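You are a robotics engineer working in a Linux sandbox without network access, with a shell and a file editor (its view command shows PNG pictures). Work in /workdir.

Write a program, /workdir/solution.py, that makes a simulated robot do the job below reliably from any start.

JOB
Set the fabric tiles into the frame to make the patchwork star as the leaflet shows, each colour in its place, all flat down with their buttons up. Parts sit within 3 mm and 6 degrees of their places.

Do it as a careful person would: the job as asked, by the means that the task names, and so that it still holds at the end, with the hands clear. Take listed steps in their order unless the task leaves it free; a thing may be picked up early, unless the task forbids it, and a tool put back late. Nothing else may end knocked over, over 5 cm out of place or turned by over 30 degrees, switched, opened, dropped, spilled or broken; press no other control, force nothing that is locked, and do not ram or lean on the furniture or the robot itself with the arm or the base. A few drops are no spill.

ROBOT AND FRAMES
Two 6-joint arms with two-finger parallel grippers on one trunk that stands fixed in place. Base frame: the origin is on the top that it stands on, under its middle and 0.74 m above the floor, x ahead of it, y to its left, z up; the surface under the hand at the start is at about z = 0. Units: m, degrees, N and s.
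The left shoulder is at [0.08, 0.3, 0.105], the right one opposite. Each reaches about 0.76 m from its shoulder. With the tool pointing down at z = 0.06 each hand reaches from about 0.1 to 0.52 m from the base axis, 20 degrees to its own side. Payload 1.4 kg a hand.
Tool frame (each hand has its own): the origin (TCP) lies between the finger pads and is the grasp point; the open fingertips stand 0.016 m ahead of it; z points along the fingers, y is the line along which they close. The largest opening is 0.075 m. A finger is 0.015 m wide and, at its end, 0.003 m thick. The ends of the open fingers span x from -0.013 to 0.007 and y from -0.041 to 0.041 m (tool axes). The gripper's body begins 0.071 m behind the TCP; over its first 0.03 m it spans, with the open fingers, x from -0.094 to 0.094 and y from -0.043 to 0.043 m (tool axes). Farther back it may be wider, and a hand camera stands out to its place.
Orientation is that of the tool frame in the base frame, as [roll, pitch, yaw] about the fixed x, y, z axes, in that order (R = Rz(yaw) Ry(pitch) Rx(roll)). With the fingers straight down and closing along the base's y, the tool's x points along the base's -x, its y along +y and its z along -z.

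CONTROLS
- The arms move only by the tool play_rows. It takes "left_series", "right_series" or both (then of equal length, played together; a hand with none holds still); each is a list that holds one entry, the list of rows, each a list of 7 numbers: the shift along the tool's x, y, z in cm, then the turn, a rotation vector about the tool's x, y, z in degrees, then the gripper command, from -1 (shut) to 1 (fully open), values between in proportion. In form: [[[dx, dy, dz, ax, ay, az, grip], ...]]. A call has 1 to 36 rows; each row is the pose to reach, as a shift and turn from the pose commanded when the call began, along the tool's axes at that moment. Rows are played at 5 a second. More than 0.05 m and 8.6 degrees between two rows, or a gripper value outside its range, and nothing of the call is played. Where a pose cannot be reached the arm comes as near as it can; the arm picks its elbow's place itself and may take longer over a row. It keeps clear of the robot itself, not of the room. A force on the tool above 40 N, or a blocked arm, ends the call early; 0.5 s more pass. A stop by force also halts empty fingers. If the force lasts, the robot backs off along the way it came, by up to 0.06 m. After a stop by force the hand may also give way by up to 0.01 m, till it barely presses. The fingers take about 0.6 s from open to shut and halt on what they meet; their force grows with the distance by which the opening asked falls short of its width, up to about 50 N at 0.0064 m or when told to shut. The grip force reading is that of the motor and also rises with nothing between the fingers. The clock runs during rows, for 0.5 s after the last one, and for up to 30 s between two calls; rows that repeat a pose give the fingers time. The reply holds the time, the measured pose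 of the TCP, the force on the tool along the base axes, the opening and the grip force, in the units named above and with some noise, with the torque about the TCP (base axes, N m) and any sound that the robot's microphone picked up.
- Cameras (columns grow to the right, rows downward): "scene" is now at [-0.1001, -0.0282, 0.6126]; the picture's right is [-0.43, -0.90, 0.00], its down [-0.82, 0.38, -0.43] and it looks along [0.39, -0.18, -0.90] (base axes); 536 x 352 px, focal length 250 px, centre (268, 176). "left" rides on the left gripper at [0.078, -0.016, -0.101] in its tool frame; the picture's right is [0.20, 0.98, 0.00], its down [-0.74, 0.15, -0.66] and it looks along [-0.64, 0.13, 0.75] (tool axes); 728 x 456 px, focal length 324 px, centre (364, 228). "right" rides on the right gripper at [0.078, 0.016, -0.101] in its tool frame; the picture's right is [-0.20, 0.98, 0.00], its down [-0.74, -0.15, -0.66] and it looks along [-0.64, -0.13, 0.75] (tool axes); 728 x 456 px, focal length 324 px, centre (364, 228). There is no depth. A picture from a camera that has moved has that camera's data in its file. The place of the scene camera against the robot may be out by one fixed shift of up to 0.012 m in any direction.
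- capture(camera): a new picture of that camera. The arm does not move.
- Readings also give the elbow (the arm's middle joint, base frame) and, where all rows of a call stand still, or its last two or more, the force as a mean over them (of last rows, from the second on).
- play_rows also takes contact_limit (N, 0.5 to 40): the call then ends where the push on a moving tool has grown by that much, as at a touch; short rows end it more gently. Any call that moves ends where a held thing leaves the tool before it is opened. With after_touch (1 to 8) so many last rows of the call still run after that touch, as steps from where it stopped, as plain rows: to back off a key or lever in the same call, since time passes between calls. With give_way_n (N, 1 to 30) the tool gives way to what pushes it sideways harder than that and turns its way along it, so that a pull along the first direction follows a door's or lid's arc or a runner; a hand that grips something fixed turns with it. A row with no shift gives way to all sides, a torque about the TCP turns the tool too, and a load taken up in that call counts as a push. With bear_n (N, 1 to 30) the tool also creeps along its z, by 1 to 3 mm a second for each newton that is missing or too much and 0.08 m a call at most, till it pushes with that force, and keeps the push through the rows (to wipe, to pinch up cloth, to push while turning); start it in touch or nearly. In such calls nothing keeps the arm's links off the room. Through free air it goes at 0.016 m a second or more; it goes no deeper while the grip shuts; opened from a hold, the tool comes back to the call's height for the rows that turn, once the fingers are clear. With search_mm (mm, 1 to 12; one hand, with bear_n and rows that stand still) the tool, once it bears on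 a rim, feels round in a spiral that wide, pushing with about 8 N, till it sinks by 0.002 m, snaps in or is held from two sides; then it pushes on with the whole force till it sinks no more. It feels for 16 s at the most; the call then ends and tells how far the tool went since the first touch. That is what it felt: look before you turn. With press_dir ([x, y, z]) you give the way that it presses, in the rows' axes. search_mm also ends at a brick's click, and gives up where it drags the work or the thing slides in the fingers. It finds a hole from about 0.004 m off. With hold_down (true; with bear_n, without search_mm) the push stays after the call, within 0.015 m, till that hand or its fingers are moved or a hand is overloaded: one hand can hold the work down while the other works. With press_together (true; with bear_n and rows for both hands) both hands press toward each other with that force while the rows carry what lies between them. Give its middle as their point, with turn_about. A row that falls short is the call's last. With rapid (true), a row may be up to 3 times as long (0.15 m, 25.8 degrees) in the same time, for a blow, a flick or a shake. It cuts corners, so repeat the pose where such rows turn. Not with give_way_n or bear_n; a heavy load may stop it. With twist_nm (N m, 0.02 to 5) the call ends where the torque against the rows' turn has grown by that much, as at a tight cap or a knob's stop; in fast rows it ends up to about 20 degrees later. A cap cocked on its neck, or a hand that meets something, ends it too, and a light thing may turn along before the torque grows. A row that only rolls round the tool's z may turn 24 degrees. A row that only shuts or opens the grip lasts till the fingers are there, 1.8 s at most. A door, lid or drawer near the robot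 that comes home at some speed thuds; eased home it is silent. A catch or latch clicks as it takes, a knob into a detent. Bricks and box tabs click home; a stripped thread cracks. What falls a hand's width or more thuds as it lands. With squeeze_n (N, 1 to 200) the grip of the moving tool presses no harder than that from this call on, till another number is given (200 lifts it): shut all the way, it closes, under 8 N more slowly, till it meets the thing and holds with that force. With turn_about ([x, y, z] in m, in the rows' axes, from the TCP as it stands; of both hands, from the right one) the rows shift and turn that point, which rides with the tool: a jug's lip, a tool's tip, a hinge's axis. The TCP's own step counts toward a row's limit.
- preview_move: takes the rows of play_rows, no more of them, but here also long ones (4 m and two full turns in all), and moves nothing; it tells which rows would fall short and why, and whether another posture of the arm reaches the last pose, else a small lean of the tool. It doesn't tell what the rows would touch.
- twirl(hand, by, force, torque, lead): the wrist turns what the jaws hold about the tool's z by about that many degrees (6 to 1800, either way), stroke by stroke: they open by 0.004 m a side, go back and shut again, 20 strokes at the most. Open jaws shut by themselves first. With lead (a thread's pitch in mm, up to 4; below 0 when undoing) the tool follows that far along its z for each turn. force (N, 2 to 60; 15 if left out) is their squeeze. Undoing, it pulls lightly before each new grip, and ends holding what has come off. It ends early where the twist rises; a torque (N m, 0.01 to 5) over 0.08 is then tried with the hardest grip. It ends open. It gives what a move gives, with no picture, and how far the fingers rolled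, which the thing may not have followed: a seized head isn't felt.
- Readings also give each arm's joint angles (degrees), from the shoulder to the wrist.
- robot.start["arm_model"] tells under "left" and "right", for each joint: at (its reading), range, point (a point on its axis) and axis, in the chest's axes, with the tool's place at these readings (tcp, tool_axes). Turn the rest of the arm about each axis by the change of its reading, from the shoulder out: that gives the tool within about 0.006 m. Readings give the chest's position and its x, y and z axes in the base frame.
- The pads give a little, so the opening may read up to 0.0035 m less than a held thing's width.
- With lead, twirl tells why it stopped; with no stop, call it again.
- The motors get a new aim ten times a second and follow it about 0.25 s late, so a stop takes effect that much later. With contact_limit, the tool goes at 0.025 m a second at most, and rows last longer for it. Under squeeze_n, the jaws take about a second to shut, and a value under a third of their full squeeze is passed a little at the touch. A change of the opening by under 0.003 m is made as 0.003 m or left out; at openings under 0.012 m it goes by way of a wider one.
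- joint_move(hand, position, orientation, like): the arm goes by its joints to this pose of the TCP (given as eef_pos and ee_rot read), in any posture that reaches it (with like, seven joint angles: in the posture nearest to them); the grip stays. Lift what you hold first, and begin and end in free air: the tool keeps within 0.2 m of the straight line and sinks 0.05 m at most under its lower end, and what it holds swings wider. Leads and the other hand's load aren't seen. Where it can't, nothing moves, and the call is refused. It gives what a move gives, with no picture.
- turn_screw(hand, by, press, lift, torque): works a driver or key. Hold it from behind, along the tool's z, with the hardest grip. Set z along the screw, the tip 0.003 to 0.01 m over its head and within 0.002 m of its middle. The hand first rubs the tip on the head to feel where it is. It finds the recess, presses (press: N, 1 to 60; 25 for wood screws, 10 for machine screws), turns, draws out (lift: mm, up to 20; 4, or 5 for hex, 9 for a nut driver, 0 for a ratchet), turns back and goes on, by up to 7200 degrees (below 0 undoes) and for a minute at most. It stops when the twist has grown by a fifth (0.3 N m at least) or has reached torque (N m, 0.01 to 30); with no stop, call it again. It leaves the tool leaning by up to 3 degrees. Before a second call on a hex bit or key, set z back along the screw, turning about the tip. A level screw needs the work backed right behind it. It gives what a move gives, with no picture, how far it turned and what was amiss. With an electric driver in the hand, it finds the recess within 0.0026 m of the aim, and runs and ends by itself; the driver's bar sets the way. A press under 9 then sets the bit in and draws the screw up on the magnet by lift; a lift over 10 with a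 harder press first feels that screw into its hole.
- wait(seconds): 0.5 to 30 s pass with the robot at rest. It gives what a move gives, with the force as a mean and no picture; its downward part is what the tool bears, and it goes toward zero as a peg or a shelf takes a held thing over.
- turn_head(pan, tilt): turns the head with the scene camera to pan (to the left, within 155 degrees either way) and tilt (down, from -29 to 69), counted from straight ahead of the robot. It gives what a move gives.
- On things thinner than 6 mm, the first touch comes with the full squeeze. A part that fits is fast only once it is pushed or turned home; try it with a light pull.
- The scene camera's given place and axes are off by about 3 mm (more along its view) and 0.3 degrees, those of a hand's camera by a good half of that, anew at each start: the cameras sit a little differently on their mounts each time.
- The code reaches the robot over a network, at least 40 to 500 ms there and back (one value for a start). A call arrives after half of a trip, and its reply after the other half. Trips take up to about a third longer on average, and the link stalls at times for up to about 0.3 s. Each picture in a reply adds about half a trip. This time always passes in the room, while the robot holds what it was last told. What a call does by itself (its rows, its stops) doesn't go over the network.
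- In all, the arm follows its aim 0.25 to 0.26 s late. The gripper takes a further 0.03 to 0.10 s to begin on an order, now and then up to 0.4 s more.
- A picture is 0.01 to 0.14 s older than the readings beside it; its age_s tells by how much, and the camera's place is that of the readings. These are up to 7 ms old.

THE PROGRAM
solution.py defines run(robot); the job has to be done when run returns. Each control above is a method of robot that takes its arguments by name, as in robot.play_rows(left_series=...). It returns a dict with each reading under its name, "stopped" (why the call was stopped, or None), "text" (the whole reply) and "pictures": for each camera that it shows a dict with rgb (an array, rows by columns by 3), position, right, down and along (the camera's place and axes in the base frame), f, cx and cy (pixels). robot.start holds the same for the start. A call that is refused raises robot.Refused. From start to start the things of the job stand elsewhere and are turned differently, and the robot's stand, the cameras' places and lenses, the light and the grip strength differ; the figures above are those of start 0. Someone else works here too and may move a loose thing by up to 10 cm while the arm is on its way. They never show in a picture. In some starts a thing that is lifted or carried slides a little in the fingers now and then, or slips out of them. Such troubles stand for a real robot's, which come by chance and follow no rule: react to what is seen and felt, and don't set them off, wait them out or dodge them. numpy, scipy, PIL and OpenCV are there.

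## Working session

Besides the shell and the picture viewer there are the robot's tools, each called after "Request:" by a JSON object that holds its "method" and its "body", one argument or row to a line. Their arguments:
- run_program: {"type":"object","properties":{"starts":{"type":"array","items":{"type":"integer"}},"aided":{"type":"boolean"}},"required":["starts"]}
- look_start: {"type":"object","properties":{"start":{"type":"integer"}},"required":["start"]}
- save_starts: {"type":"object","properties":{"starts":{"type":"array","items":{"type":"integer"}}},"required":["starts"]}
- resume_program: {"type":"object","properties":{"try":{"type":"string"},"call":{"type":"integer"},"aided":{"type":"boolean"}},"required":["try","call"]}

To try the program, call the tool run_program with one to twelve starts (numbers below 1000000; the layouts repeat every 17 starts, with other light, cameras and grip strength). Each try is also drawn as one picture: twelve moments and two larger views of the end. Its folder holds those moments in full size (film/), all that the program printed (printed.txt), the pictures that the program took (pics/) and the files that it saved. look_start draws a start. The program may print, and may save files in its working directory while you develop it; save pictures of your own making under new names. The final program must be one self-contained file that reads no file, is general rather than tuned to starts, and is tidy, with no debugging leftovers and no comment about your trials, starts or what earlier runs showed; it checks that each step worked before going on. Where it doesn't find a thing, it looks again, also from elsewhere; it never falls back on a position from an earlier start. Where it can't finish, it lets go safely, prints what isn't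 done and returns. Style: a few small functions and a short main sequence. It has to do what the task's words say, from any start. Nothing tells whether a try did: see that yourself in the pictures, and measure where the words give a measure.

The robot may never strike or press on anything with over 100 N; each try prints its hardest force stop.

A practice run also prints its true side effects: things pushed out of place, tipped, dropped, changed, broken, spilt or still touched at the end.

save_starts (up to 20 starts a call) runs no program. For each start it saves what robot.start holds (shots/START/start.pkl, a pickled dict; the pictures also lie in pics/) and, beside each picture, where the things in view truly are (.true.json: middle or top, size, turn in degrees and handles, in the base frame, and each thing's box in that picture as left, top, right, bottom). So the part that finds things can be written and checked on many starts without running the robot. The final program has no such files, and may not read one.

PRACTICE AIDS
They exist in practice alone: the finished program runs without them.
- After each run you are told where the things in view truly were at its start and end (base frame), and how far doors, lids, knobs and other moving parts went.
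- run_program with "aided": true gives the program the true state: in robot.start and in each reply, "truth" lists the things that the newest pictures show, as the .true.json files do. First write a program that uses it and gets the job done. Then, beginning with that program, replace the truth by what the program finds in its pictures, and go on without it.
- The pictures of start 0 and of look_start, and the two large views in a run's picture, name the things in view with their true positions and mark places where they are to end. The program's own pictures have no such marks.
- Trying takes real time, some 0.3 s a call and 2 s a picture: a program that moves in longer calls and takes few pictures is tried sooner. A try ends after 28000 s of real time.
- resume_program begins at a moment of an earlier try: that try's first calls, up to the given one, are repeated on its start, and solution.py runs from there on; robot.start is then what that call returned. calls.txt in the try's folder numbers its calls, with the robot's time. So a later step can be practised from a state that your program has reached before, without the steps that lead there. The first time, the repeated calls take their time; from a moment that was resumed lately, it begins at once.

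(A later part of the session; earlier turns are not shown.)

```bash
cd /workdir && cat src/a_geom.py src/b_view.py
```

```text
"""Sets the fabric tiles into the frame to make the patchwork star of the leaflet."""
from contextlib import suppress
from copy import copy
from functools import cached_property

import cv2
import numpy as np
from numpy.linalg import inv, norm
from scipy.spatial.transform import Rotation

DEG = np.pi / 180
UP = np.array([0.0, 0.0, 1.0])


# ---------------------------------------------------------------- poses

def rot(axis, angle):
    i, j = {"x": (1, 2), "y": (2, 0), "z": (0, 1)}[axis]
    R = np.zeros(np.shape(angle) + (3, 3))
    R[..., i, i] = R[..., j, j] = np.cos(angle)
    R[..., i, j], R[..., j, i], R[..., 3 - i - j, 3 - i - j] = -np.sin(angle), np.sin(angle), 1
    return R


def pose(R=np.eye(3), p=(0, 0, 0)):
    T = np.zeros((R[..., 0] + p).shape[:-1] + (4, 4))
    T[..., :3, :3], T[..., :3, 3], T[..., 3, 3] = R, p, 1
    return T


def apply(T, points):
    """The points as one pose, or each of many, carries them."""
    return np.asarray(points) @ T[..., :3, :3].swapaxes(-1, -2) + (T[:3, 3] if T.ndim == 2 else T[..., None, :3, 3])


def shifted(T, by):
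    return pose(T[..., :3, :3], T[..., :3, 3] + by)


def from_twist(v):
    return pose(Rotation.from_rotvec(v[..., 3:]).as_matrix(), v[..., :3])


def twist(T):
    """The shift and the rotation vector of a pose."""
    return np.r_[T[:3, 3], Rotation.from_matrix(T[:3, :3]).as_rotvec()]


def unit(v):
    return v / (norm(v, axis=-1, keepdims=True) + 1e-12)


def tilt(T):
    return np.arccos(np.clip(T[..., 2, 2], -1, 1))


def jacobian(function, x, steps):
    """The pose function(x) and how it changes, in its own axes, along each of the steps."""
    T = function(x)
    changes = inv(T) @ np.array([function(x + 1e-6 * step) for step in steps])
    return T, changes[:, [0, 1, 2, 2, 0, 1], [3, 3, 3, 1, 2, 0]].T / 1e-6


# ---------------------------------------------------------------- the arms' geometry
# Joints: azimuth, shoulder, elbow, wrist pitch, wrist yaw, roll. side is 1 (left) or -1 (right).

FINGERS_DOWN = np.diag([-1.0, 1.0, -1.0])
WRIST_TO_TCP = np.array([0.044, 0.0, 0.1663])
JOINT_RANGE = np.array([[-145, -85, -68, -176, -86, -117], [145, 115, 84.5, -2.5, 86, 117]]) * DEG
JOINT_MARGIN = np.array([3, 3, 3, 2.5, 3, 7]) * DEG


def arm_foot(side):
    return np.array([0.06, 0.3 * side, 0.0])


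def arm_chain(side, q):
    """The places of foot, shoulder, elbow, forearm's end and wrist."""
    s, c = np.sin(np.cumsum(q[1:4])), np.cos(np.cumsum(q[1:4]))
    out = np.cumsum([0, 0.02, 0.264 * s[0], 0.245 * c[1] + 0.06 * s[1], -0.074 * s[2]])
    up = np.cumsum([0, 0.105, 0.264 * c[0], 0.06 * c[1] - 0.245 * s[1], -0.074 * c[2]])
    return arm_foot(side) + np.array([out * np.cos(q[0]), out * np.sin(q[0]), up]).T


def forward(side, q):
    R = rot("z", q[0]) @ rot("y", q[1] + q[2] + q[3]) @ rot("x", q[4]) @ rot("z", q[5]) @ FINGERS_DOWN
    return pose(R, arm_chain(side, q)[-1] + R @ WRIST_TO_TCP)


def inverse(side, T):
    """The joint angles for one tool pose or many, whether in range or not."""
    x, y, z = np.moveaxis(T[..., :3, 3] - T[..., :3, :3] @ WRIST_TO_TCP - arm_foot(side), -1, 0)
    M = rot("z", -np.arctan2(y, x)) @ T[..., :3, :3] @ FINGERS_DOWN
    pitch = np.arctan2(M[..., 0, 2], M[..., 2, 2])
    out, up = np.hypot(x, y) - 0.02 + 0.074 * np.sin(pitch), z - 0.105 + 0.074 * np.cos(pitch)
    a, b = 0.264, np.hypot(0.245, 0.06)
    d = np.clip(np.hypot(out, up), 0.02, a + b - 1e-6)
    shoulder = np.arctan2(out, up) - np.arccos((a * a + d * d - b * b) / (2 * a * d))
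    elbow = np.pi - np.arccos((a * a + b * b - d * d) / (2 * a * b)) - np.arctan2(0.245, 0.06)
    return np.stack([np.arctan2(y, x), shoulder, elbow, pitch - shoulder - elbow,
                     np.arcsin(np.clip(-M[..., 1, 2], -1, 1)), np.arctan2(M[..., 1, 0], M[..., 1, 1])], -1)


def in_range(q):
    return ((q > JOINT_RANGE[0] + JOINT_MARGIN) & (q < JOINT_RANGE[1] - JOINT_MARGIN)).all(-1)


# ---------------------------------------------------------------- pictures

class View:
    """A picture, the pose of its camera, and which of its pixels the robot doesn't hide."""

    def __init__(self, picture, camera):
        self.rgb = picture["rgb"].astype(np.float32)
        self.camera, self.focal = camera, picture["f"]
        self.centre = np.array([picture["cx"], picture["cy"]]) - 0.5
        self.clear = np.zeros(self.rgb.shape[:2], np.float32)
        self.clear[3:-3, 3:-3] = 1

    def without(self, solids, margin):
        """The view with these solids, and so many pixels round them, left out."""
        view = copy(self)
        view.clear = self.clear.copy()
        for solid in solids:
            if apply(inv(self.camera), solid)[:, 2].max() > 0.02:
                hull = cv2.convexHull(np.clip(self.project(solid), -9000, 9000).round().astype(np.int32))
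                cv2.fillConvexPoly(view.clear, hull, 0)
                cv2.polylines(view.clear, [hull], True, 0, 2 * margin + 1)
        return view

    def project(self, points):
        local = apply(inv(self.camera), points)
        return local[..., :2] / np.maximum(local[..., 2:], 0.005) * self.focal + self.centre

    def on_plane(self, pixels, height):
        xy = (np.asarray(pixels) - self.centre) / self.focal
        rays = np.concatenate([xy, np.ones_like(xy[..., :1])], -1) @ self.camera[:3, :3].T
        return self.camera[:3, 3] + rays * (height - self.camera[2, 3]) / np.minimum(rays[..., 2:], -0.01)

    def scale(self, points):
        """Pixels per metre at the points."""
        return self.focal / np.maximum(apply(inv(self.camera), points)[..., 2], 0.005)

    @cached_property
    def brightness(self):
        return cv2.GaussianBlur(self.rgb @ np.float32([0.5, 0.4, 0.1]), (0, 0), 0.7)

    @cached_property
    def colours(self):
        return colour_maps(self)


def camera_pose(picture):
    axes = np.c_[picture["right"], picture["down"], picture["along"]]
    return pose(Rotation.from_matrix(axes).as_matrix(), picture["position"])


def sample(image, pixels):
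    """The image's values at an array of pixels of shape (rows, columns, 2)."""
    return cv2.remap(image, pixels.astype(np.float32), None, cv2.INTER_LINEAR)


def peaks(response, offsets):
    """Where each row of the response is highest, between samples, and how high."""
    rows, j = np.arange(len(response)), response[:, 1:-1].argmax(1) + 1
    before, top, after = response[rows, j - 1], response[rows, j], response[rows, j + 1]
    part = np.clip(0.5 * (after - before) / np.maximum(2 * top - before - after, 1e-6), -1, 1)
    return offsets[j] + part * (offsets[1] - offsets[0]), top * (top >= np.maximum(before, after))


def fit_edges(view, measure, start, prior, spread, reaches):
    """Fits a pose to the edges that measure(pose, reach) finds, held to a prior pose.

    Gives the pose, the information that the edges hold on it, and which of them fit."""
    T, stiffness = start, inv(spread)
    for reach in reaches:
        points, normals, found, weights = measure(T, reach)
        if len(points) < 8:
            return T, np.zeros((6, 6)), np.zeros(1, bool)
        for _ in range(3):
            misses = [((view.project(apply(T @ from_twist(step), points)) - found) * normals).sum(1)
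                      for step in np.vstack([np.zeros(6), 1e-6 * np.eye(6)])]
            miss, slopes = misses[0], (np.array(misses[1:]) - misses[0]) / 1e-6
            trusted = slopes * weights / (1 + (miss / (0.3 * reach)) ** 2)
            information = trusted @ slopes.T
            pull = trusted @ miss + stiffness @ twist(inv(prior) @ T)
            T = T @ from_twist(-np.linalg.solve(information + stiffness, pull))
    return T, information, (abs(miss) < 1.3) & (weights > 0)


def search(score, trials, spread, rounds=12):
    """Breeds the vector with the best score(vectors, step) from first trials, in ever smaller steps."""
    random = np.random.default_rng(0)
    for step in 0.78 ** np.arange(rounds):
        best = trials[np.argsort(-score(trials, step))[:int(8 + 40 * step)]]
        changes = random.multivariate_normal(0 * trials[0], spread, 240, check_valid="ignore")
        trials = np.vstack([best, random.choice(best, len(changes)) + step * changes])
    return best[0]


# ---------------------------------------------------------------- the frame

CELL = 0.046
FRAME_HALF = 0.105
FRAME_FLOOR = 0.010
FRAME_TOP = 0.018
RIB, RIM_INSIDE, RIM_OUTSIDE = range(3)


def frame_lines():
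    """Points along the ribs' crests and the rim's edges, the way across each, and its kind."""
    lines = [((CELL, -0.085, 0.016), (CELL, 0.085, 0.016), RIB, 40),
             ((CELL + 0.008, 0.008, 0.016), (CELL + 0.037, 0.037, 0.016), RIB, 10),
             ((CELL + 0.037, -0.037, 0.016), (CELL + 0.008, -0.008, 0.016), RIB, 10),
             ((0.09075, -0.085, FRAME_TOP), (0.09075, 0.085, FRAME_TOP), RIM_INSIDE, 30),
             ((FRAME_HALF, -0.1, FRAME_TOP), (FRAME_HALF, 0.1, FRAME_TOP), RIM_OUTSIDE, 30)]
    rows = [np.r_[R @ point, R @ unit(np.cross(np.subtract(b, a), UP)), kind]
            for R in (rot("z", k * np.pi / 2) for k in range(4))
            for a, b, kind, count in lines for point in np.linspace(a, b, count)]
    rows = np.array(rows)
    return rows[:, :3], rows[:, 3:6], rows[:, 6]


FRAME_POINTS, FRAME_ACROSS, FRAME_KINDS = frame_lines()


def frame_edges(view, T, reach):
    points, across = apply(T, FRAME_POINTS), FRAME_ACROSS @ T[:3, :3].T
    pixels = view.project(points)
    along = unit(view.project(points + 1e-3 * np.cross(across, T[:3, 2])) - pixels)
    normals = np.c_[along[:, 1], -along[:, 0]]
    offsets = np.arange(-reach, reach + 0.1, 0.5)

    def slope(aside):
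        at = pixels[:, None] + normals[:, None] * (offsets + aside[:, None])[..., None]
        return sample(view.brightness, at + normals[:, None] / 2) - sample(view.brightness, at - normals[:, None] / 2)

    half_rib = 0.0014 * view.scale(points) * (FRAME_KINDS == RIB)
    rise, fall = slope(-half_rib), -slope(half_rib)
    ridge = np.where(np.minimum(rise, fall) > 0, 2 * rise * fall / (abs(rise + fall) + 1e-6), 0)
    shift, strength = peaks(np.where((FRAME_KINDS == RIB)[:, None], ridge, rise), offsets)
    faces_away = ((view.camera[:3, 3] - points) * across).sum(1) < -0.003
    seen = (sample(view.clear, pixels[None])[0] > 0.99) & (faces_away | (FRAME_KINDS != RIM_OUTSIDE))
    found = pixels + normals * shift[:, None]
    return FRAME_POINTS[seen], normals[seen], found[seen], 1.0 * (strength[seen] > 2.5)


def fit_frame(view, prior, spread):
    """The frame's pose in a view; where the prior is vague, its ribs are searched for first."""
    start = prior
    if np.trace(spread[:3, :3]) > 0.003 ** 2:
        ridges = cv2.morphologyEx(np.log(view.brightness + 10), cv2.MORPH_TOPHAT, np.ones((13, 13)))
        ridges = np.clip(ridges, 0, 0.6) * view.clear

        def score(twists, step):
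            blur = 1.5 + 4.5 * step
            image = cv2.GaussianBlur(ridges, (0, 0), blur) - cv2.GaussianBlur(ridges, (0, 0), 3 * blur)
            ribs = apply(prior @ from_twist(twists), FRAME_POINTS[FRAME_KINDS == RIB][::2])
            return sample(image, view.project(ribs)).sum(1)

        trials = np.random.default_rng(1).multivariate_normal(np.zeros(6), spread, 5000, check_valid="ignore")
        start = prior @ from_twist(search(score, trials, 0.5 ** 2 * spread))
    return fit_edges(view, lambda T, reach: frame_edges(view, T, reach), start, prior, spread, (8, 5, 3, 2))


# ---------------------------------------------------------------- calibration

class Calibration:
    """A Kalman filter on each arm's errors (joint zeros, sag, camera mount) and the frame's place."""

    ARM_SPREAD = np.r_[[2.5 * DEG] * 6, 0.3 * DEG, 0.4 * DEG, 0.007, 0.007, [0.0013] * 3, [0.15 * DEG] * 3]
    SAG = np.array([0.25 * DEG, 0.5 * DEG, -0.02, -0.015])
    BACKLASH = np.array([0.18, 0.06, 0.0, 0.06, 0.09, 0.05]) * DEG
    PLAY = np.diag([0.0005] * 3 + [0.15 * DEG] * 3) ** 2
    PART = {1: slice(3, 19), -1: slice(19, 35)}

    def __init__(self):
        self.state = np.zeros(35)
        self.spread = np.diag(np.r_[np.ones(3), self.ARM_SPREAD, self.ARM_SPREAD] ** 2)

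    def guess_frame(self, x, y, yaw):
        self.state[:3] = x, y, yaw + np.pi / 2 * round((self.state[2] - yaw) / (np.pi / 2))
        self.spread[:3], self.spread[:, :3] = 0, 0
        self.spread[:3, :3] = np.diag([0.01, 0.01, 2.5 * DEG]) ** 2

    def frame(self, state=None):
        x, y, yaw = (self.state if state is None else state)[:3]
        return pose(rot("z", yaw), (x, y, 0))

    def joint_errors(self, side, q, state=None):
        own = (self.state if state is None else state)[self.PART[side]]
        angles = q.copy()
        angles[..., 1:4] = np.cumsum(q[..., 1:4], -1) + [0, np.pi / 2, 0]
        return own[:6] + np.r_[0, self.SAG + own[6:10], 0] * np.sin(angles)

    def tool(self, arm, state=None):
        slack = self.BACKLASH * np.clip((arm.aim - arm.q) / (0.2 * DEG), -1, 1)
        return forward(arm.side, arm.q + self.joint_errors(arm.side, arm.q, state) - slack)

    def camera(self, arm, state=None):
        own = (self.state if state is None else state)[self.PART[arm.side]]
        return self.tool(arm, state) @ arm.mount @ from_twist(own[10:])

    def frame_from(self, arm, state):
        return jacobian(lambda x: inv(self.camera(arm, x)) @ self.frame(x), state, np.eye(len(state)))

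    def update(self, arm, view):
        """Learns from the frame in a hand's view. Gives the frame's pose in the camera's axes, or None."""
        drift = np.r_[0.0002, 0.0002, 0.1 * DEG, 0.02 * self.ARM_SPREAD, 0.02 * self.ARM_SPREAD]
        P = self.spread + np.diag(drift ** 2)
        expected, J = self.frame_from(arm, self.state)
        T, information, fits = fit_frame(view, view.camera @ expected, J @ P @ J.T + self.PLAY)
        debug("frame %.2f of %d" % (fits.mean(), len(fits)), mm(inv(view.camera @ expected) @ T))
        if fits.mean() < 0.5:
            return None
        seen, state = inv(view.camera) @ T, self.state
        noise = inv(information + np.eye(6)) + self.PLAY
        for _ in range(3):
            expected, J = self.frame_from(arm, state)
            gain = P @ J.T @ inv(J @ P @ J.T + noise)
            state = self.state + gain @ (twist(inv(expected) @ seen) + J @ (state - self.state))
        P = P - gain @ J @ P
        self.state, self.spread = state, (P + P.T) / 2
        return seen


def read_joints(name, side, reply):
    """The joint angles that best agree with both the joints' and the tool's readings."""
    a = reply[name + "_joint angles"]
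    q = np.array([-side * a[0], a[1], a[3] - 90, a[4] - 90, side * (a[5] - 90), side * a[6]]) * DEG
    turn = Rotation.from_euler("xyz", reply[name + "_ee_rot"], degrees=True).as_matrix()
    T, J = jacobian(lambda x: forward(side, x), q, np.eye(6))
    weights = np.array([4.0, 4.0, 4.0, 0.7, 0.7, 0.7]) ** 2
    miss = twist(inv(T) @ pose(turn, reply[name + "_eef_pos"]))
    return q + np.linalg.solve(J.T * weights @ J + np.eye(6), J.T * weights @ miss)


FINGER = np.array([[0.005, 0, 0.016], [-0.003, 0, 0.016], [0.005, 0.003, 0.016], [-0.003, 0.003, 0.016],
                   [0.003, 0.009, -0.004], [-0.016, 0, 0.0], [-0.07, 0, -0.05], [-0.065, 0.03, -0.066],
                   [0.0, 0, -0.055], [0.0, 0.023, -0.055], [-0.03, 0.026, -0.071], [-0.03, 0, -0.071]])
PALM = np.array([[x, y, z] for x in (-0.09, -0.022) for y in (-0.046, 0.046) for z in (-0.1, -0.064)])


def gripper_solids(tool, gap):
    finger = FINGER + [0, gap / 2, 0]
    return [apply(tool, part) for part in (finger, finger * [1, -1, 1], PALM)]
```

```bash
cd /workdir && cat src/c_tile.py
```

```text
# ---------------------------------------------------------------- colours
# A hue is (log red/blue, log green^2/(red*blue)), evened out for brightness: shadows hardly change it.
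# Each surface has the two ends of its range of hues, and how far it strays from that range.

HUES = {"red": (0.48, -0.22, 1.1, -0.8, 0.08), "teal": (-0.4, 0.5, -0.9, 1.0, 0.13),
        "yellow": (1.15, 0.62, 1.8, 1.1, 0.10), "cream": (0.26, 0.075, 0.32, 0.09, 0.04),
        "blue": (-0.2, -0.07, -0.67, -0.16, 0.065), "wood": (0.52, 0.14, 0.82, 0.14, 0.05),
        "board": (0.02, 0.004, 0.1, 0.014, 0.04), "floor": (0.29, -0.025, 0.42, -0.025, 0.035)}


def hue_of(rgb):
    red, green, blue = np.moveaxis(np.log(rgb + 3), -1, 0)
    red = np.where(rgb[..., 0] > 248, np.maximum(red, 1.6 * green - 0.6 * blue), red)
    hue = np.stack([red - blue, 2 * green - red - blue], -1) * (0.65 + np.maximum(rgb[..., 1:2], 80) / 430)
    return hue - np.float32([0.09, 0]) * np.clip((100 - rgb[..., 1:2]) / 55, 0, 1)


def hue_miss(hue, name):
    """The way from a surface's range of hues to each hue."""
    a, b = np.reshape(np.float32(HUES[name][:4]), (2, 2))
    return hue - a - np.clip((hue - a) @ (b - a) / ((b - a) @ (b - a)), 0, 1)[..., None] * (b - a)


def colour_cast(view):
    """How far the hues of the boards, the table and the frame's floor lie from their usual ones."""
    pixels = np.mgrid[0:view.rgb.shape[1]:5, 0:view.rgb.shape[0]:5].T
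    spots, rgb = view.on_plane(pixels, 0), view.rgb[::5, ::5]
    useful = (view.clear[::5, ::5] > 0) & (abs(spots[..., 0] - 0.26) < 0.26) & (rgb.min(-1) > 35) & (rgb.max(-1) < 245)
    misses = (hue_of(rgb[useful])[:, None] - [[0.07, 0.01], [0.58, 0.14], [0.34, -0.02]]).reshape(-1, 2)
    cast = np.zeros(2)
    for width in (0.1, 0.1, 0.07, 0.07, 0.05, 0.05):
        weights = np.exp(-0.5 * ((misses - cast) ** 2).sum(1) / width ** 2)
        cast = weights @ misses / (weights.sum() + 10)
    return cast.astype(np.float32)


def colour_maps(view):
    """For each surface, how likely each pixel shows it."""
    rgb = cv2.GaussianBlur(view.rgb, (0, 0), 0.8)
    hue, grain = hue_of(rgb) - colour_cast(view), 1.5 / (rgb.min(-1) + 3)
    odds = {name: (1 + (hue_miss(hue, name) ** 2).sum(-1) / (6 * (stray ** 2 + grain ** 2))) ** -4
            for name, (*_, stray) in HUES.items()}
    total = sum(odds.values()) + 1e-4
    return {name: value / total for name, value in odds.items()}


# ---------------------------------------------------------------- tiles
# A tile's origin lies on its underside, under the button.

THICKNESS = 0.012
HEIGHT = 0.024
INRADIUS = 1 - 0.5 ** 0.5


class Prism:
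    """A convex prism whose sides face the given ways (degrees), all at one distance from its axis."""

    def __init__(self, ways, distance, heights, roundings):
        sides = np.array([rot("z", way * DEG)[:, 0] for way in ways])
        before = np.roll(sides, 1, 0)
        ring = distance * (sides + before) / (1 + (sides * before).sum(1, keepdims=True))
        low, high = ring + heights[0] * UP, ring + heights[1] * UP
        self.corners = np.vstack([low, high])
        self.planes = np.c_[np.vstack([sides, UP, -UP]), [distance] * len(sides) + [heights[1], -heights[0]]]
        faces, edges = [high, low[::-1]], []
        for k, side in enumerate(before):
            faces.append(np.array([low[k - 1], low[k], high[k], high[k - 1]]))
            edges += [(low[k - 1], low[k], side, -UP, roundings[0]), (high[k - 1], high[k], UP, side, roundings[1]),
                      (low[k] + 0.002 * UP, high[k] - 0.003 * UP, side, sides[k], 0)]
        self.edges = np.array([np.r_[point, one, other, rounding] for a, b, one, other, rounding in edges
                               for point in midpoints(a, b, 0.004)])
        self.patches = np.vstack([patches(face, 0.002 + distance / 9) for face in faces])

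    def hides(self, points, eye):
        """Which points it hides from the eye, or nearly so."""
        ahead = points[:, None] + unit(eye - points)[:, None] * np.arange(0.003, 0.05, 0.0015)[:, None]
        return (ahead @ self.planes[:, :3].T < self.planes[:, 3] + 0.0012).all(2).any(1)


def midpoints(a, b, spacing):
    count = max(round(norm(b - a) / spacing), 1)
    return a + (b - a) * (np.arange(count)[:, None] + 0.5) / count


def patches(face, spacing):
    """Small patches that cover a face: their middles, and their normals times their areas."""
    middle, rows = face.mean(0), []
    for a, b in zip(face - middle, np.roll(face, -1, 0) - middle):
        count = int(norm(np.cross(a, b)) / 2 / spacing ** 2) + 2
        k = np.arange(count)[:, None] + 0.5
        points = middle + np.sqrt(k / count) * (a + (b - a) * (0.618 * k % 1))
        rows += [np.r_[point, np.cross(a, b) / 2 / count] for point in points]
    return rows


BUTTON = Prism(np.arange(0, 360, 18), 0.007, (0.014, HEIGHT), (0.001, 0.0015))


class Shape(Prism):
    """The padded body of a tile, 2 mm smaller all round than its cell."""

    def __init__(self, ways, cells):
        super().__init__(ways, cells * CELL - 0.002, (0, THICKNESS), (0.002, 0.003))
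        self.turns = pose(rot("z", np.array(ways if len(ways) == 4 else [0]) * DEG))
        self.hull = np.vstack([self.corners, BUTTON.corners[20::4]])
        self.radius = norm(self.corners[:, :2], axis=1).max()
        self.middle = self.corners.mean(0)
        self.plateau = self.corners[len(ways):] - 0.001 * UP
        self.tipped = np.array([rot("y", angle * DEG) @ rot("z", -way * DEG) for way in ways for angle in (88, 112, 155)])
        self.edges = self.edges[norm(self.edges[:, :2], axis=1) < self.radius - 0.004]


SQUARE, TRIANGLE = (0, 90, 180, 270), (45, 180, 270)
SHAPES = {"red": Shape(SQUARE, 1), "teal": Shape(TRIANGLE, INRADIUS), "yellow": Shape(TRIANGLE, INRADIUS),
          "cream": Shape(TRIANGLE, INRADIUS * 2 ** 0.5), "blue": Shape(SQUARE, 0.5)}


def star_pattern():
    """Each colour's places in the frame, in the order of the leaflet's steps."""
    near, far = 1 - INRADIUS, 1 + INRADIUS
    first = {"red": (0, 0, 0), "teal": (far, near, -90), "yellow": (far, -near, 0),
             "cream": (1 + 2 * INRADIUS, 0, -45), "blue": (1.5, 1.5, 0)}
    return {colour: [quarter @ pose(rot("z", turn * DEG), (x * CELL, y * CELL, FRAME_FLOOR))
                     for quarter in SHAPES["red"].turns[:4 if x else 1]]
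            for colour, (x, y, turn) in first.items()}


PLACES = star_pattern()


# ---------------------------------------------------------------- seeing a tile

def visible_edges(view, T, prism, other):
    """Points on a prism's edges, their outward normals in the picture, whether each is a crease
    rather than part of the outline, and how far upward the face inside of it looks."""
    corner, one, two, rounding = np.split(prism.edges, [3, 6, 9], 1)
    eye, up = apply(inv(T), view.camera[:3, 3]), T[2, :3]
    sight = unit(eye - corner)
    facing = np.array([(one * sight).sum(1), (two * sight).sum(1)])
    crease = (facing.min(0) > 0.25) & (abs((one - two) @ up) > 0.5) & (rounding[:, 0] > 0)
    outline = (facing.min(0) < 0) & (facing.max(0) >= 0)
    first = np.where(crease, one @ up > two @ up, facing[0] > facing[1])[:, None]
    inner, outer = np.where(first, one, two), np.where(first, two, one)
    along = unit(np.cross(inner, outer))
    bulge = unit(np.where(crease[:, None], 0.25 * inner + outer, np.cross(along, sight)))
    points = corner + rounding * (bulge - one - two)
    pixels = view.project(apply(T, points))
    step = unit(view.project(apply(T, points + 1e-3 * along)) - pixels)
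    seen = (crease | outline) & (abs((along * sight).sum(1)) < 0.85) & ~other.hides(points, eye)
    seen &= sample(view.clear, pixels[None])[0] > 0.99
    return points[seen], np.c_[-step[:, 1], step[:, 0]][seen], crease[seen], (inner @ up)[seen]


def colour_step(strips, by_shade):
    """For strips of colours that run outward, how far each sample is like the inside."""
    inside, outside = strips[:, 1:5].mean(1), strips[:, -5:-1].mean(1)
    step, shade = inside - outside, unit(inside + outside)
    step = np.where(by_shade[:, None], shade, step - 0.85 * shade * (step * shade).sum(1, keepdims=True))
    return (strips * unit(step)[:, None]).sum(2)


def tile_edges(view, colour, T, reach):
    parts = visible_edges(view, T, SHAPES[colour], BUTTON), visible_edges(view, T, BUTTON, SHAPES[colour])
    points, normals, crease, upward = map(np.concatenate, zip(*parts))
    if not len(points):
        return points, normals, normals, crease
    pixels, on_button = view.project(apply(T, points)), np.arange(len(points)) >= len(parts[0][0])
    offsets = np.arange(-reach - 1.5, reach + 1.6, 0.5)
    at = pixels[:, None] + normals[:, None] * offsets[:, None]
    aside = normals[:, None, ::-1] * [1, -1] * np.where(on_button, 0.8, 1.6)[:, None, None]

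    def strips(image):
        return np.mean([sample(image, at + k * aside) for k in range(-2, 3)], 0)

    inside = np.where(on_button[:, None], strips(view.colours["wood"]), strips(view.colours[colour]))
    if reach > 3:
        shift, strength = peaks(inside[:, :-6] - inside[:, 6:], offsets[3:-3])
        weights = (strength > 0.25) * np.where(upward > 0.4, 1, 0.15) * ~crease
    else:
        likeness = colour_step(strips(view.rgb), crease)
        shift, strength = peaks(likeness[:, :-4] - likeness[:, 4:], offsets[2:-2])
        weights = (strength > 3) * np.where(upward > 0.4, inside[:, :4].mean(1) > 0.3, 0.4) * np.where(crease, 0.3, 1)
    global _E; _E = crease, upward, on_button, shift, strength
    return points, normals, pixels + normals * shift[:, None], weights


def tile_evidence(view, colour):
    """A function that tells, for many poses, how many pixels a tile there would explain."""
    own, other, odd = (cv2.GaussianBlur(image * view.clear, (0, 0), 1.5) for image in
                       (view.colours[colour], 1 - view.colours[colour], view.colours[colour] + (1 - view.colours["wood"]) / 2))
    middles, areas = np.split(SHAPES[colour].patches.astype(np.float32), 2, 1)
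    middles = np.vstack([middles, np.float32([0, 0, 0.019])])
    ring = rot("z", np.arange(8) * np.pi / 4)[:, 0, :2] * 0.005

    def evidence(poses):
        local = (inv(view.camera) @ poses).astype(np.float32)
        points, normals = apply(local, middles), areas @ local[:, :3, :3].swapaxes(1, 2)
        scale = view.focal / np.maximum(points[..., 2:], 0.02)
        pixels = points[..., :2] * scale + view.centre.astype(np.float32)
        body, button = pixels[:, :-1], pixels[:, -1:]
        in_front = np.clip(1 - 3 * (unit(points[:, -1]) * local[:, :3, 2]).sum(1), 0, 1)
        hidden = in_front[:, None] * np.clip(2.5 - norm((body - button) / scale[:, -1:], axis=2) / 0.004, 0, 1)
        sizes = np.maximum(-np.einsum("npi,npi->np", points[:, :-1], normals), 0) * scale[:, :-1, 0] ** 3 / view.focal
        lit = np.clip(poses[:, 2, :3] @ unit(areas).T, 0.4, 0.8)
        total = (sizes * (1 - hidden) * (sample(own, body) - lit * sample(other, body))).sum(1)
        amiss = sample(odd, button + ring * scale[:, -1:]).mean(1)
        return total - in_front * amiss * np.pi * (0.008 * scale[:, -1, 0]) ** 2

    return evidence


def spread_of(across, height, lean, turn):
    return np.diag([across, across, height, lean * DEG, lean * DEG, turn * DEG]) ** 2


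class Tile:
    """A tile fitted to a view near a prior pose: its pose, how uncertain that is, and how well it fits."""

    def __init__(self, view, colour, prior, spread):
        sight = np.r_[unit(apply(inv(prior), view.camera[:3, 3])), 0, 0, 0]
        across, evidence = np.eye(6) - 0.9 * np.outer(sight, sight), tile_evidence(view, colour)
        loose = across @ inv(inv(spread) + inv(spread_of(0.004, 0.004, 3, 6))) @ across

        def score(twists, step):
            return evidence(prior @ from_twist(twists)) - 8 * (twists @ inv(loose) * twists).sum(1)

        start = prior @ from_twist(search(score, np.zeros((1, 6)), loose, 7))
        self.pose, information, fits = fit_edges(
            view, lambda T, reach: tile_edges(view, colour, T, reach), start, prior, spread, (8, 5, 3, 3))
        self.colour, self.shape, self.spread = colour, SHAPES[colour], inv(0.3 * information + inv(spread))
        face = self.shape.patches[:, 5].clip(0).sum() * view.scale(self.pose[:3, 3]) ** 2
        self.share, self.cover = fits.mean(), evidence(self.pose[None])[0] / face
        self.support = (fits.sum() - 0.5 * (~fits).sum()) * max(self.cover, 0)

    def refit(self, view):
        return Tile(view, self.colour, self.pose, self.spread + spread_of(0.0012, 0.0008, 0.5, 0.5))


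FLAT = np.eye(3)[None]
SLOPING = rot("y", 22 * DEG) @ rot("z", np.arange(8) * 45 * DEG)


def find_tile(views, colour, point, ground, rests):
    """The tile near a point that best explains the views, if it rests in about one of the given ways."""
    shape, found = SHAPES[colour], []
    turns = (rot("z", np.arange(0, 360, 12) * DEG)[:, None] @ rests).reshape(-1, 3, 3)
    places = point - turns @ shape.middle
    places[:, 2] = ground - (turns[:, 2] @ shape.hull.T).min(1)
    poses, evidences = pose(turns, places), [tile_evidence(view, colour) for view in views]
    for step in (0.009, 0.005, 0.003, 0.0015):
        trials = shifted(poses[:, None], step * np.mgrid[-1:2, -1:2, 0:1].reshape(3, -1).T)
        scores = sum(evidence(trials.reshape(-1, 4, 4)) for evidence in evidences).reshape(len(poses), -1)
        poses = trials[np.arange(len(poses)), scores.argmax(1)][np.argsort(-scores.max(1))[:15 + len(poses) // 2]]
    while len(poses) and len(found) < 2 + len(rests):
        tiles = [Tile(views[0], colour, poses[0], spread_of(0.005, 0.005, 3 if rests is FLAT else 9, 9))]
        for view in views[1:]:
            tiles.append(tiles[-1].refit(view))
        tiles[-1].support, tiles[-1].share = np.mean([(tile.support, tile.share) for tile in tiles], 0)
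        found.append(tiles[-1])
        alike = np.einsum("nij,kij->nk", poses[:, :3, :3], (poses[0] @ shape.turns)[:, :3, :3]).max(1)
        poses = poses[alike < 1 + 2 * np.cos(25 * DEG)]
    return max(found, key=lambda tile: tile.support)


# ---------------------------------------------------------------- seeing the table

GRID_STEP = 0.003
GRID = np.moveaxis(np.mgrid[-0.02:0.62:GRID_STEP, -0.8:0.8:GRID_STEP, 0.017:0.018], 0, -1)[:, :, 0]


def from_above(view, *names):
    """How likely each point of the table's grid is seen to show one of these surfaces."""
    return sample(sum(view.colours[name] for name in names) * view.clear, view.project(GRID))


def tile_spots(view, colour):
    """The places where a tile of this colour seems to lie, each with how much it does so."""
    size, seen = SHAPES[colour].planes[0, 3] / GRID_STEP, from_above(view, colour)
    blobs = cv2.GaussianBlur(seen, (0, 0), 0.6 * size) - cv2.GaussianBlur(seen, (0, 0), 2.5 * size)
    tops = (blobs > 0.25) & (blobs == cv2.dilate(blobs, np.ones((2 * int(size) + 3,) * 2)))
    return list(zip(blobs[tops], GRID[tops]))


def spot_frame(view):
    """The frame's x, y and turn, from its wooden rim round the dark floor; None if it isn't in view."""
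    inside, wood = from_above(view, "floor", *SHAPES), from_above(view, "wood")
    square = np.moveaxis(np.mgrid[-50:51, -50:51], 0, -1) * GRID_STEP
    found = []
    for yaw in np.arange(-45, 45, 2) * DEG:
        reach = abs(square @ rot("z", yaw)[:2, :2]).max(-1)
        bands = (reach > 0.07) & (reach < 0.09), (reach > 0.092) & (reach < FRAME_HALF)
        match = np.prod([cv2.filter2D(image, -1, band / band.sum()) for image, band in zip((inside, wood), bands)], 0)
        found.append((match.max(), *GRID.reshape(-1, 3)[match.argmax(), :2], yaw))
    global _M; _M = max(found)[0]
    return max(found)[1:] if max(found)[0] > 0.3 else None
```

```bash
cd /workdir && cat src/d_arm.py
```

```text
# ---------------------------------------------------------------- moving an arm

OPEN = 0.023
TRAVEL_HEIGHT = 0.06
PARKED = np.array([15, -15, 35, -20, 0, 0]) * DEG
MIDWAY = np.array([0, 12, 8, -20, 0, 0]) * DEG
RUN_UP = np.array([0.8, 0.8, 1.3, 2, 2, 2]) * DEG
LEEWAY = np.array([[5, 0, 0], [0, 5, -8], [-5, 0, -8], [0, -5, -8]]) * 1e-3

# Balls round the left hand's camera, palm and wrist, in the tool's axes; the right hand mirrors them.
HAND_BALLS = np.array([[0.088, -0.02, -0.108, 0.028], [-0.005, 0.03, -0.085, 0.018], [-0.005, -0.03, -0.085, 0.018],
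                       [-0.06, 0.022, -0.09, 0.035], [-0.06, -0.022, -0.09, 0.035], [-0.044, 0.0, -0.17, 0.05]])


class Trouble(Exception):
    """A step didn't work."""


def friction(q):
    """How far each joint trails its aim."""
    return np.array([0.38, 0.6 + 1.05 * np.sin(max(q[1], -0.2)), 0.7, 0.48, 0.5, 0.5]) * DEG


def straight(start, end, step):
    """The poses along a straight way, after its start."""
    change = twist(inv(start) @ end)
    count = int((norm(change[:3]) + 0.1 * norm(change[3:])) / step) + 1
    return list(start @ from_twist(np.linspace(0, 1, count + 1)[1:, None] * change))


class Arm:
    """One arm: q holds its joints' readings, aim the joint angles that were last commanded,
    and load, while it holds a tile, that tile's colour and its pose in the tool's axes."""

    def __init__(self, robot, name, calibration):
        self.robot, self.name, self.calibration = robot, name, calibration
        self.side = 1 if name == "left" else -1
        self.balls = HAND_BALLS * [1, self.side, 1, 1]
        self.opening, self.load, self.parked, self.table_middle = OPEN, None, False, None
        self.setbacks, self.random, self.overhangs = 0, np.random.default_rng(0), [0.0]
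        self.read(robot.start)
        self.mount = inv(forward(self.side, self.q)) @ camera_pose(robot.start["pictures"][name])
        self.aim = self.q

    def read(self, reply):
        self.q = read_joints(self.name, self.side, reply)
        self.gap, self.posture = reply[self.name + "_finger_gap"], reply[self.name + "_joint angles"]

    def call(self, control, **arguments):
        try:
            return control(**arguments)
        except self.robot.Refused as refusal:
            raise Trouble(refusal) from None

    @property
    def tool(self):
        return self.calibration.tool(self)

    def solids(self):
        """Boxes round the arm's links and its hand."""
        cube, chain = np.mgrid[-1:2:2, -1:2:2, -1:2:2].reshape(3, -1).T, arm_chain(self.side, self.q)
        links = [np.vstack([a + 0.035 * cube, b + 0.035 * cube]) for a, b in zip(chain, chain[1:])]
        hand = np.vstack([self.underside(), *(ball[:3] + 0.8 * ball[3] * cube for ball in self.balls)])
        return links + [apply(self.tool, hand)]

    def underside(self):
        """The corners of the fingertips and of what they hold, in the tool's axes."""
        held = [apply(self.load[1], SHAPES[self.load[0]].hull)] if self.load else []
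        return np.vstack([finger[:4] for finger in gripper_solids(pose(), self.gap)[:2]] + held)

    def joints_for(self, T):
        """What the joints read when the tool truly has this pose, or each of many."""
        q = inverse(self.side, np.asarray(T))
        return q - self.calibration.joint_errors(self.side, q - self.calibration.joint_errors(self.side, q))

    def room(self, T):
        """How far the hand keeps off the tiles' tops, the robot itself, the wall and the leaflet."""
        x, y, z = np.moveaxis(apply(T, self.balls[:, :3]), -1, 0)
        gaps = [z - 0.032, np.hypot(x - 0.06, y - 0.3 * self.side) - 0.052, np.hypot(x + z / 4, y) - 0.05,
                self.side * y + 0.2]
        if self.table_middle is not None:
            y, wrist_motor = y - self.table_middle, np.array([0, 0, 0, 0, 0, 0.035])
            leaflet = np.maximum(0.9 * (0.535 + z / 2 - x), np.minimum(abs(y) - 0.235, z - 0.11))
            gaps += [y + 0.59 - wrist_motor, leaflet - wrist_motor]
        fingers = np.concatenate(gripper_solids(T, OPEN)[:2], -2)
        bases = np.minimum((abs(fingers - arm_foot(self.side)) - [0.032, 0.096, 0.06]).max(-1),
                           np.maximum(norm(fingers[..., :2], axis=-1) - 0.05, fingers[..., 2] - 0.06))
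        return np.minimum((np.min(gaps, 0) - self.balls[:, 3]).min(-1), bases.min(-1))

    def effort(self, T):
        """How awkward each tool pose is; infinite where the arm can't take it or come to it from above."""
        q, room = self.joints_for(T), self.room(T)
        possible = in_range(q) & in_range(self.joints_for(shifted(T, 0.025 * UP))) & (room > 0)
        effort = 8 * (np.pi - tilt(T)) ** 2 + (q[..., 1] - 0.4) ** 2 + 0.1 * q[..., 5] ** 2 + 0.04 * q[..., 5] ** 4
        return np.where(possible, effort + 2 * np.exp(-abs(room) / 0.012), np.inf)

    def raised(self, T):
        """The pose at a height safe for travel, leaning and shifted outward as far as the arm needs that."""
        T = shifted(T, max(TRAVEL_HEIGHT - apply(T, self.underside())[:, 2].min(), 0) * UP)
        outward = unit((T[:3, 3] - arm_foot(self.side)) * [1, 1, 0])
        lean, shift = np.mgrid[0:40 * DEG:DEG, 0:0.05:0.01].reshape(2, -1)
        options = pose(Rotation.from_rotvec(np.outer(lean, np.cross(outward, UP))).as_matrix() @ T[:3, :3],
                       T[:3, 3] + np.outer(shift, outward))
        costs = lean + 10 * shift + 30 * np.maximum(0.02 - self.room(options), 0)
        return options[np.where(in_range(self.joints_for(options)), costs, np.inf).argmin()]

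    def way_to(self, T):
        """The poses that rise, swing over to a pose where there is room, and come down to it."""
        start, end = self.raised(self.tool), self.raised(T)
        first, last = inverse(self.side, start), inverse(self.side, end)
        shares = np.linspace(0, 1, int((abs(last - first) / [5, 5, 5, 7, 7, 7]).max() / DEG) + 2)[1:, None]
        direct, ways = first + shares * (last - first), []
        for detour in (0, 0.3, 0.6, 1):
            joints = direct + detour * np.sin(np.pi * shares) * (MIDWAY - direct) * [0, 1, 1, 1, 1, 0]
            way = [self.raised(forward(self.side, q)) for q in joints]
            ways.append((np.minimum(self.room(np.array(way)) - 0.02, 0).sum() - 0.01 * detour, way))
            if ways[0][0] == 0:
                break
        return straight(self.tool, start, 0.012) + max(ways, key=lambda way: way[0])[1] + straight(end, T, 0.012)

    def choose(self, poses, costs):
        """The number of the cheapest pose that the robot would move to; setbacks vary the choice."""
        costs = costs + 0.1 * self.setbacks * self.random.normal(size=len(costs))
        for _ in range(40):
            k = costs.argmin()
            if np.isinf(costs[k]):
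                break
            way = self.way_to(poses[k])
            aims = self.joints_for([*way[::len(way) // 30 + 1], poses[k], *shifted(poses[k], LEEWAY)])
            if "fall short" not in self.call(self.robot.preview_move, **self.rows(aims))["text"]:
                return k
            costs = costs + 3 * np.exp(-(norm((poses - poses[k]) * [1, 1, 1, 15], axis=(1, 2)) / 0.3) ** 2)
        raise Trouble("the arm can't get there")

    def rows(self, aims):
        origin, grip = inv(forward(self.side, self.aim)), 2 * self.opening / 0.075 - 1
        moves = [twist(origin @ forward(self.side, aim)) * np.repeat([100, 1 / DEG], 3) for aim in aims]
        return {self.name + "_series": [[[*move.tolist(), grip] for move in moves]]}

    def play(self, aims, **options):
        """Runs through a list of aims, in as many rows and calls as that takes."""
        aims, steps = list(np.clip(aims, *JOINT_RANGE)), []
        for before, aim in zip([self.aim] + aims, aims):
            change = twist(inv(forward(self.side, before)) @ forward(self.side, aim))
            count = int(max(norm(change[:3]) / 0.046, norm(change[3:]) / (8 * DEG))) + 1
            steps += list(np.linspace(before, aim, count + 1)[1:])
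        for first in range(0, len(steps), 36):
            reply = self.call(self.robot.play_rows, **self.rows(steps[first:first + 36]), **options)
            self.read(reply)
            self.aim, self.parked = steps[first:first + 36][-1], False
            if reply["stopped"] or "out of reach" in reply["text"]:
                self.aim = self.q
                raise Trouble(reply["stopped"] or "a pose was out of reach")

    def follow(self, path):
        """Moves through tool poses, with each joint's aim ahead of it by its friction."""
        aims, aim, at = [], self.aim, self.joints_for(self.tool)
        for q in self.joints_for(path):
            moving = abs(q - at) > 0.12 * DEG
            aim = np.where(moving, q + np.sign(q - at) * (friction(q) + Calibration.BACKLASH), aim)
            at = np.where(moving, q, at)
            aims.append(aim)
        self.play(aims + [aim])

    def travel(self, T):
        self.follow(self.way_to(T))

    def park(self):
        """Folds the arm out of the way. The last bit goes by the joints, after which the aim is known exactly."""
        for _ in range(0 if self.parked else 3):
            with suppress(Trouble):
                goal = self.raised(forward(self.side, PARKED * [self.side, 1, 1, 1, 1, 1]))
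                self.travel(goal)
                T = forward(self.side, self.joints_for(goal))
                angles = Rotation.from_matrix(T[:3, :3]).as_euler("xyz", degrees=True)
                self.read(self.call(self.robot.joint_move, hand=self.name, position=T[:3, 3].tolist(),
                                    orientation=angles.tolist(), like=self.posture))
                self.aim, self.parked = self.joints_for(goal), True
                return

    def align(self, T, way, wanted, within):
        """Brings the tool from about T to the pose that wanted() tells after each look, ready to go on
        along a way. Every try takes the same run-up, so that friction holds each joint back alike."""
        ahead = self.joints_for(shifted(T, 0.01 * way)) - self.joints_for(T)
        signs = np.sign(ahead + 0.3 * DEG * np.array([1, 1, 1, -1, -1, 1]))
        lead = drag = signs * friction(self.q)
        for weight in (0.9, 0.7, 0.5, 0.5, 0.5):
            aim = self.joints_for(T) + lead
            self.play([aim - 2 * drag - signs * RUN_UP] * 2 + [aim - k / 4 * signs * RUN_UP for k in (3, 2, 1, 0, 0)])
            T = wanted()
            lead = lead + weight * (self.aim - self.joints_for(self.tool) - lead)
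            debug("align", mm(inv(self.tool) @ T), (self.aim - self.q) / DEG)
            if norm(twist(inv(self.tool) @ T) * [1, 1, 0.15, 0, 0, 0.04]) < within:
                break
        return T

    def touch(self, start, way, distance):
        """Goes on from an aligned pose till the tool stays behind its aim because it rests on something,
        which is expected at about this distance. Gives how far it got."""
        lead, T = self.aim - self.joints_for(self.tool), start
        give = 0.0015 + 0.008 * norm((start[:3, 3] - arm_foot(self.side))[:2])
        for goal in distance + give * np.arange(1.7, 7):
            before, T = T, shifted(start, goal * way)
            self.play(self.joints_for(straight(before, T, 0.0022) + [T]) + lead)
            got = (self.tool - start)[:3, 3] @ way
            debug("touch %.1f got %.1f" % (goal * 1000, got * 1000), mm(inv(T) @ self.tool), _ST["last"][self.name + "_wrist_force"])
            if got < goal - give:
                return got
        raise Trouble("nothing was felt under the hand")

    def wiggle(self):
        """Circles the soft wrist, which works a pressed tile off a rib and into its cell."""
        phases = np.arange(12)[:, None] * np.pi / 3
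        circle = np.sin(phases * [0, 0, 0, 1, 1, 0.75] + [0, 0, 0, 0, np.pi / 2, 0]) * [0, 0, 0, 2.5, 2.5, 3] * DEG
        self.play([*(self.aim + circle), self.aim, self.aim])

    def grip(self, opening):
        self.opening = opening
        self.play([self.aim] * 2, squeeze_n=20)

    def look(self):
        picture = self.robot.capture(camera=self.name)["pictures"][self.name]
        return View(picture, self.calibration.camera(self)).without(gripper_solids(self.tool, self.gap), 5)
```

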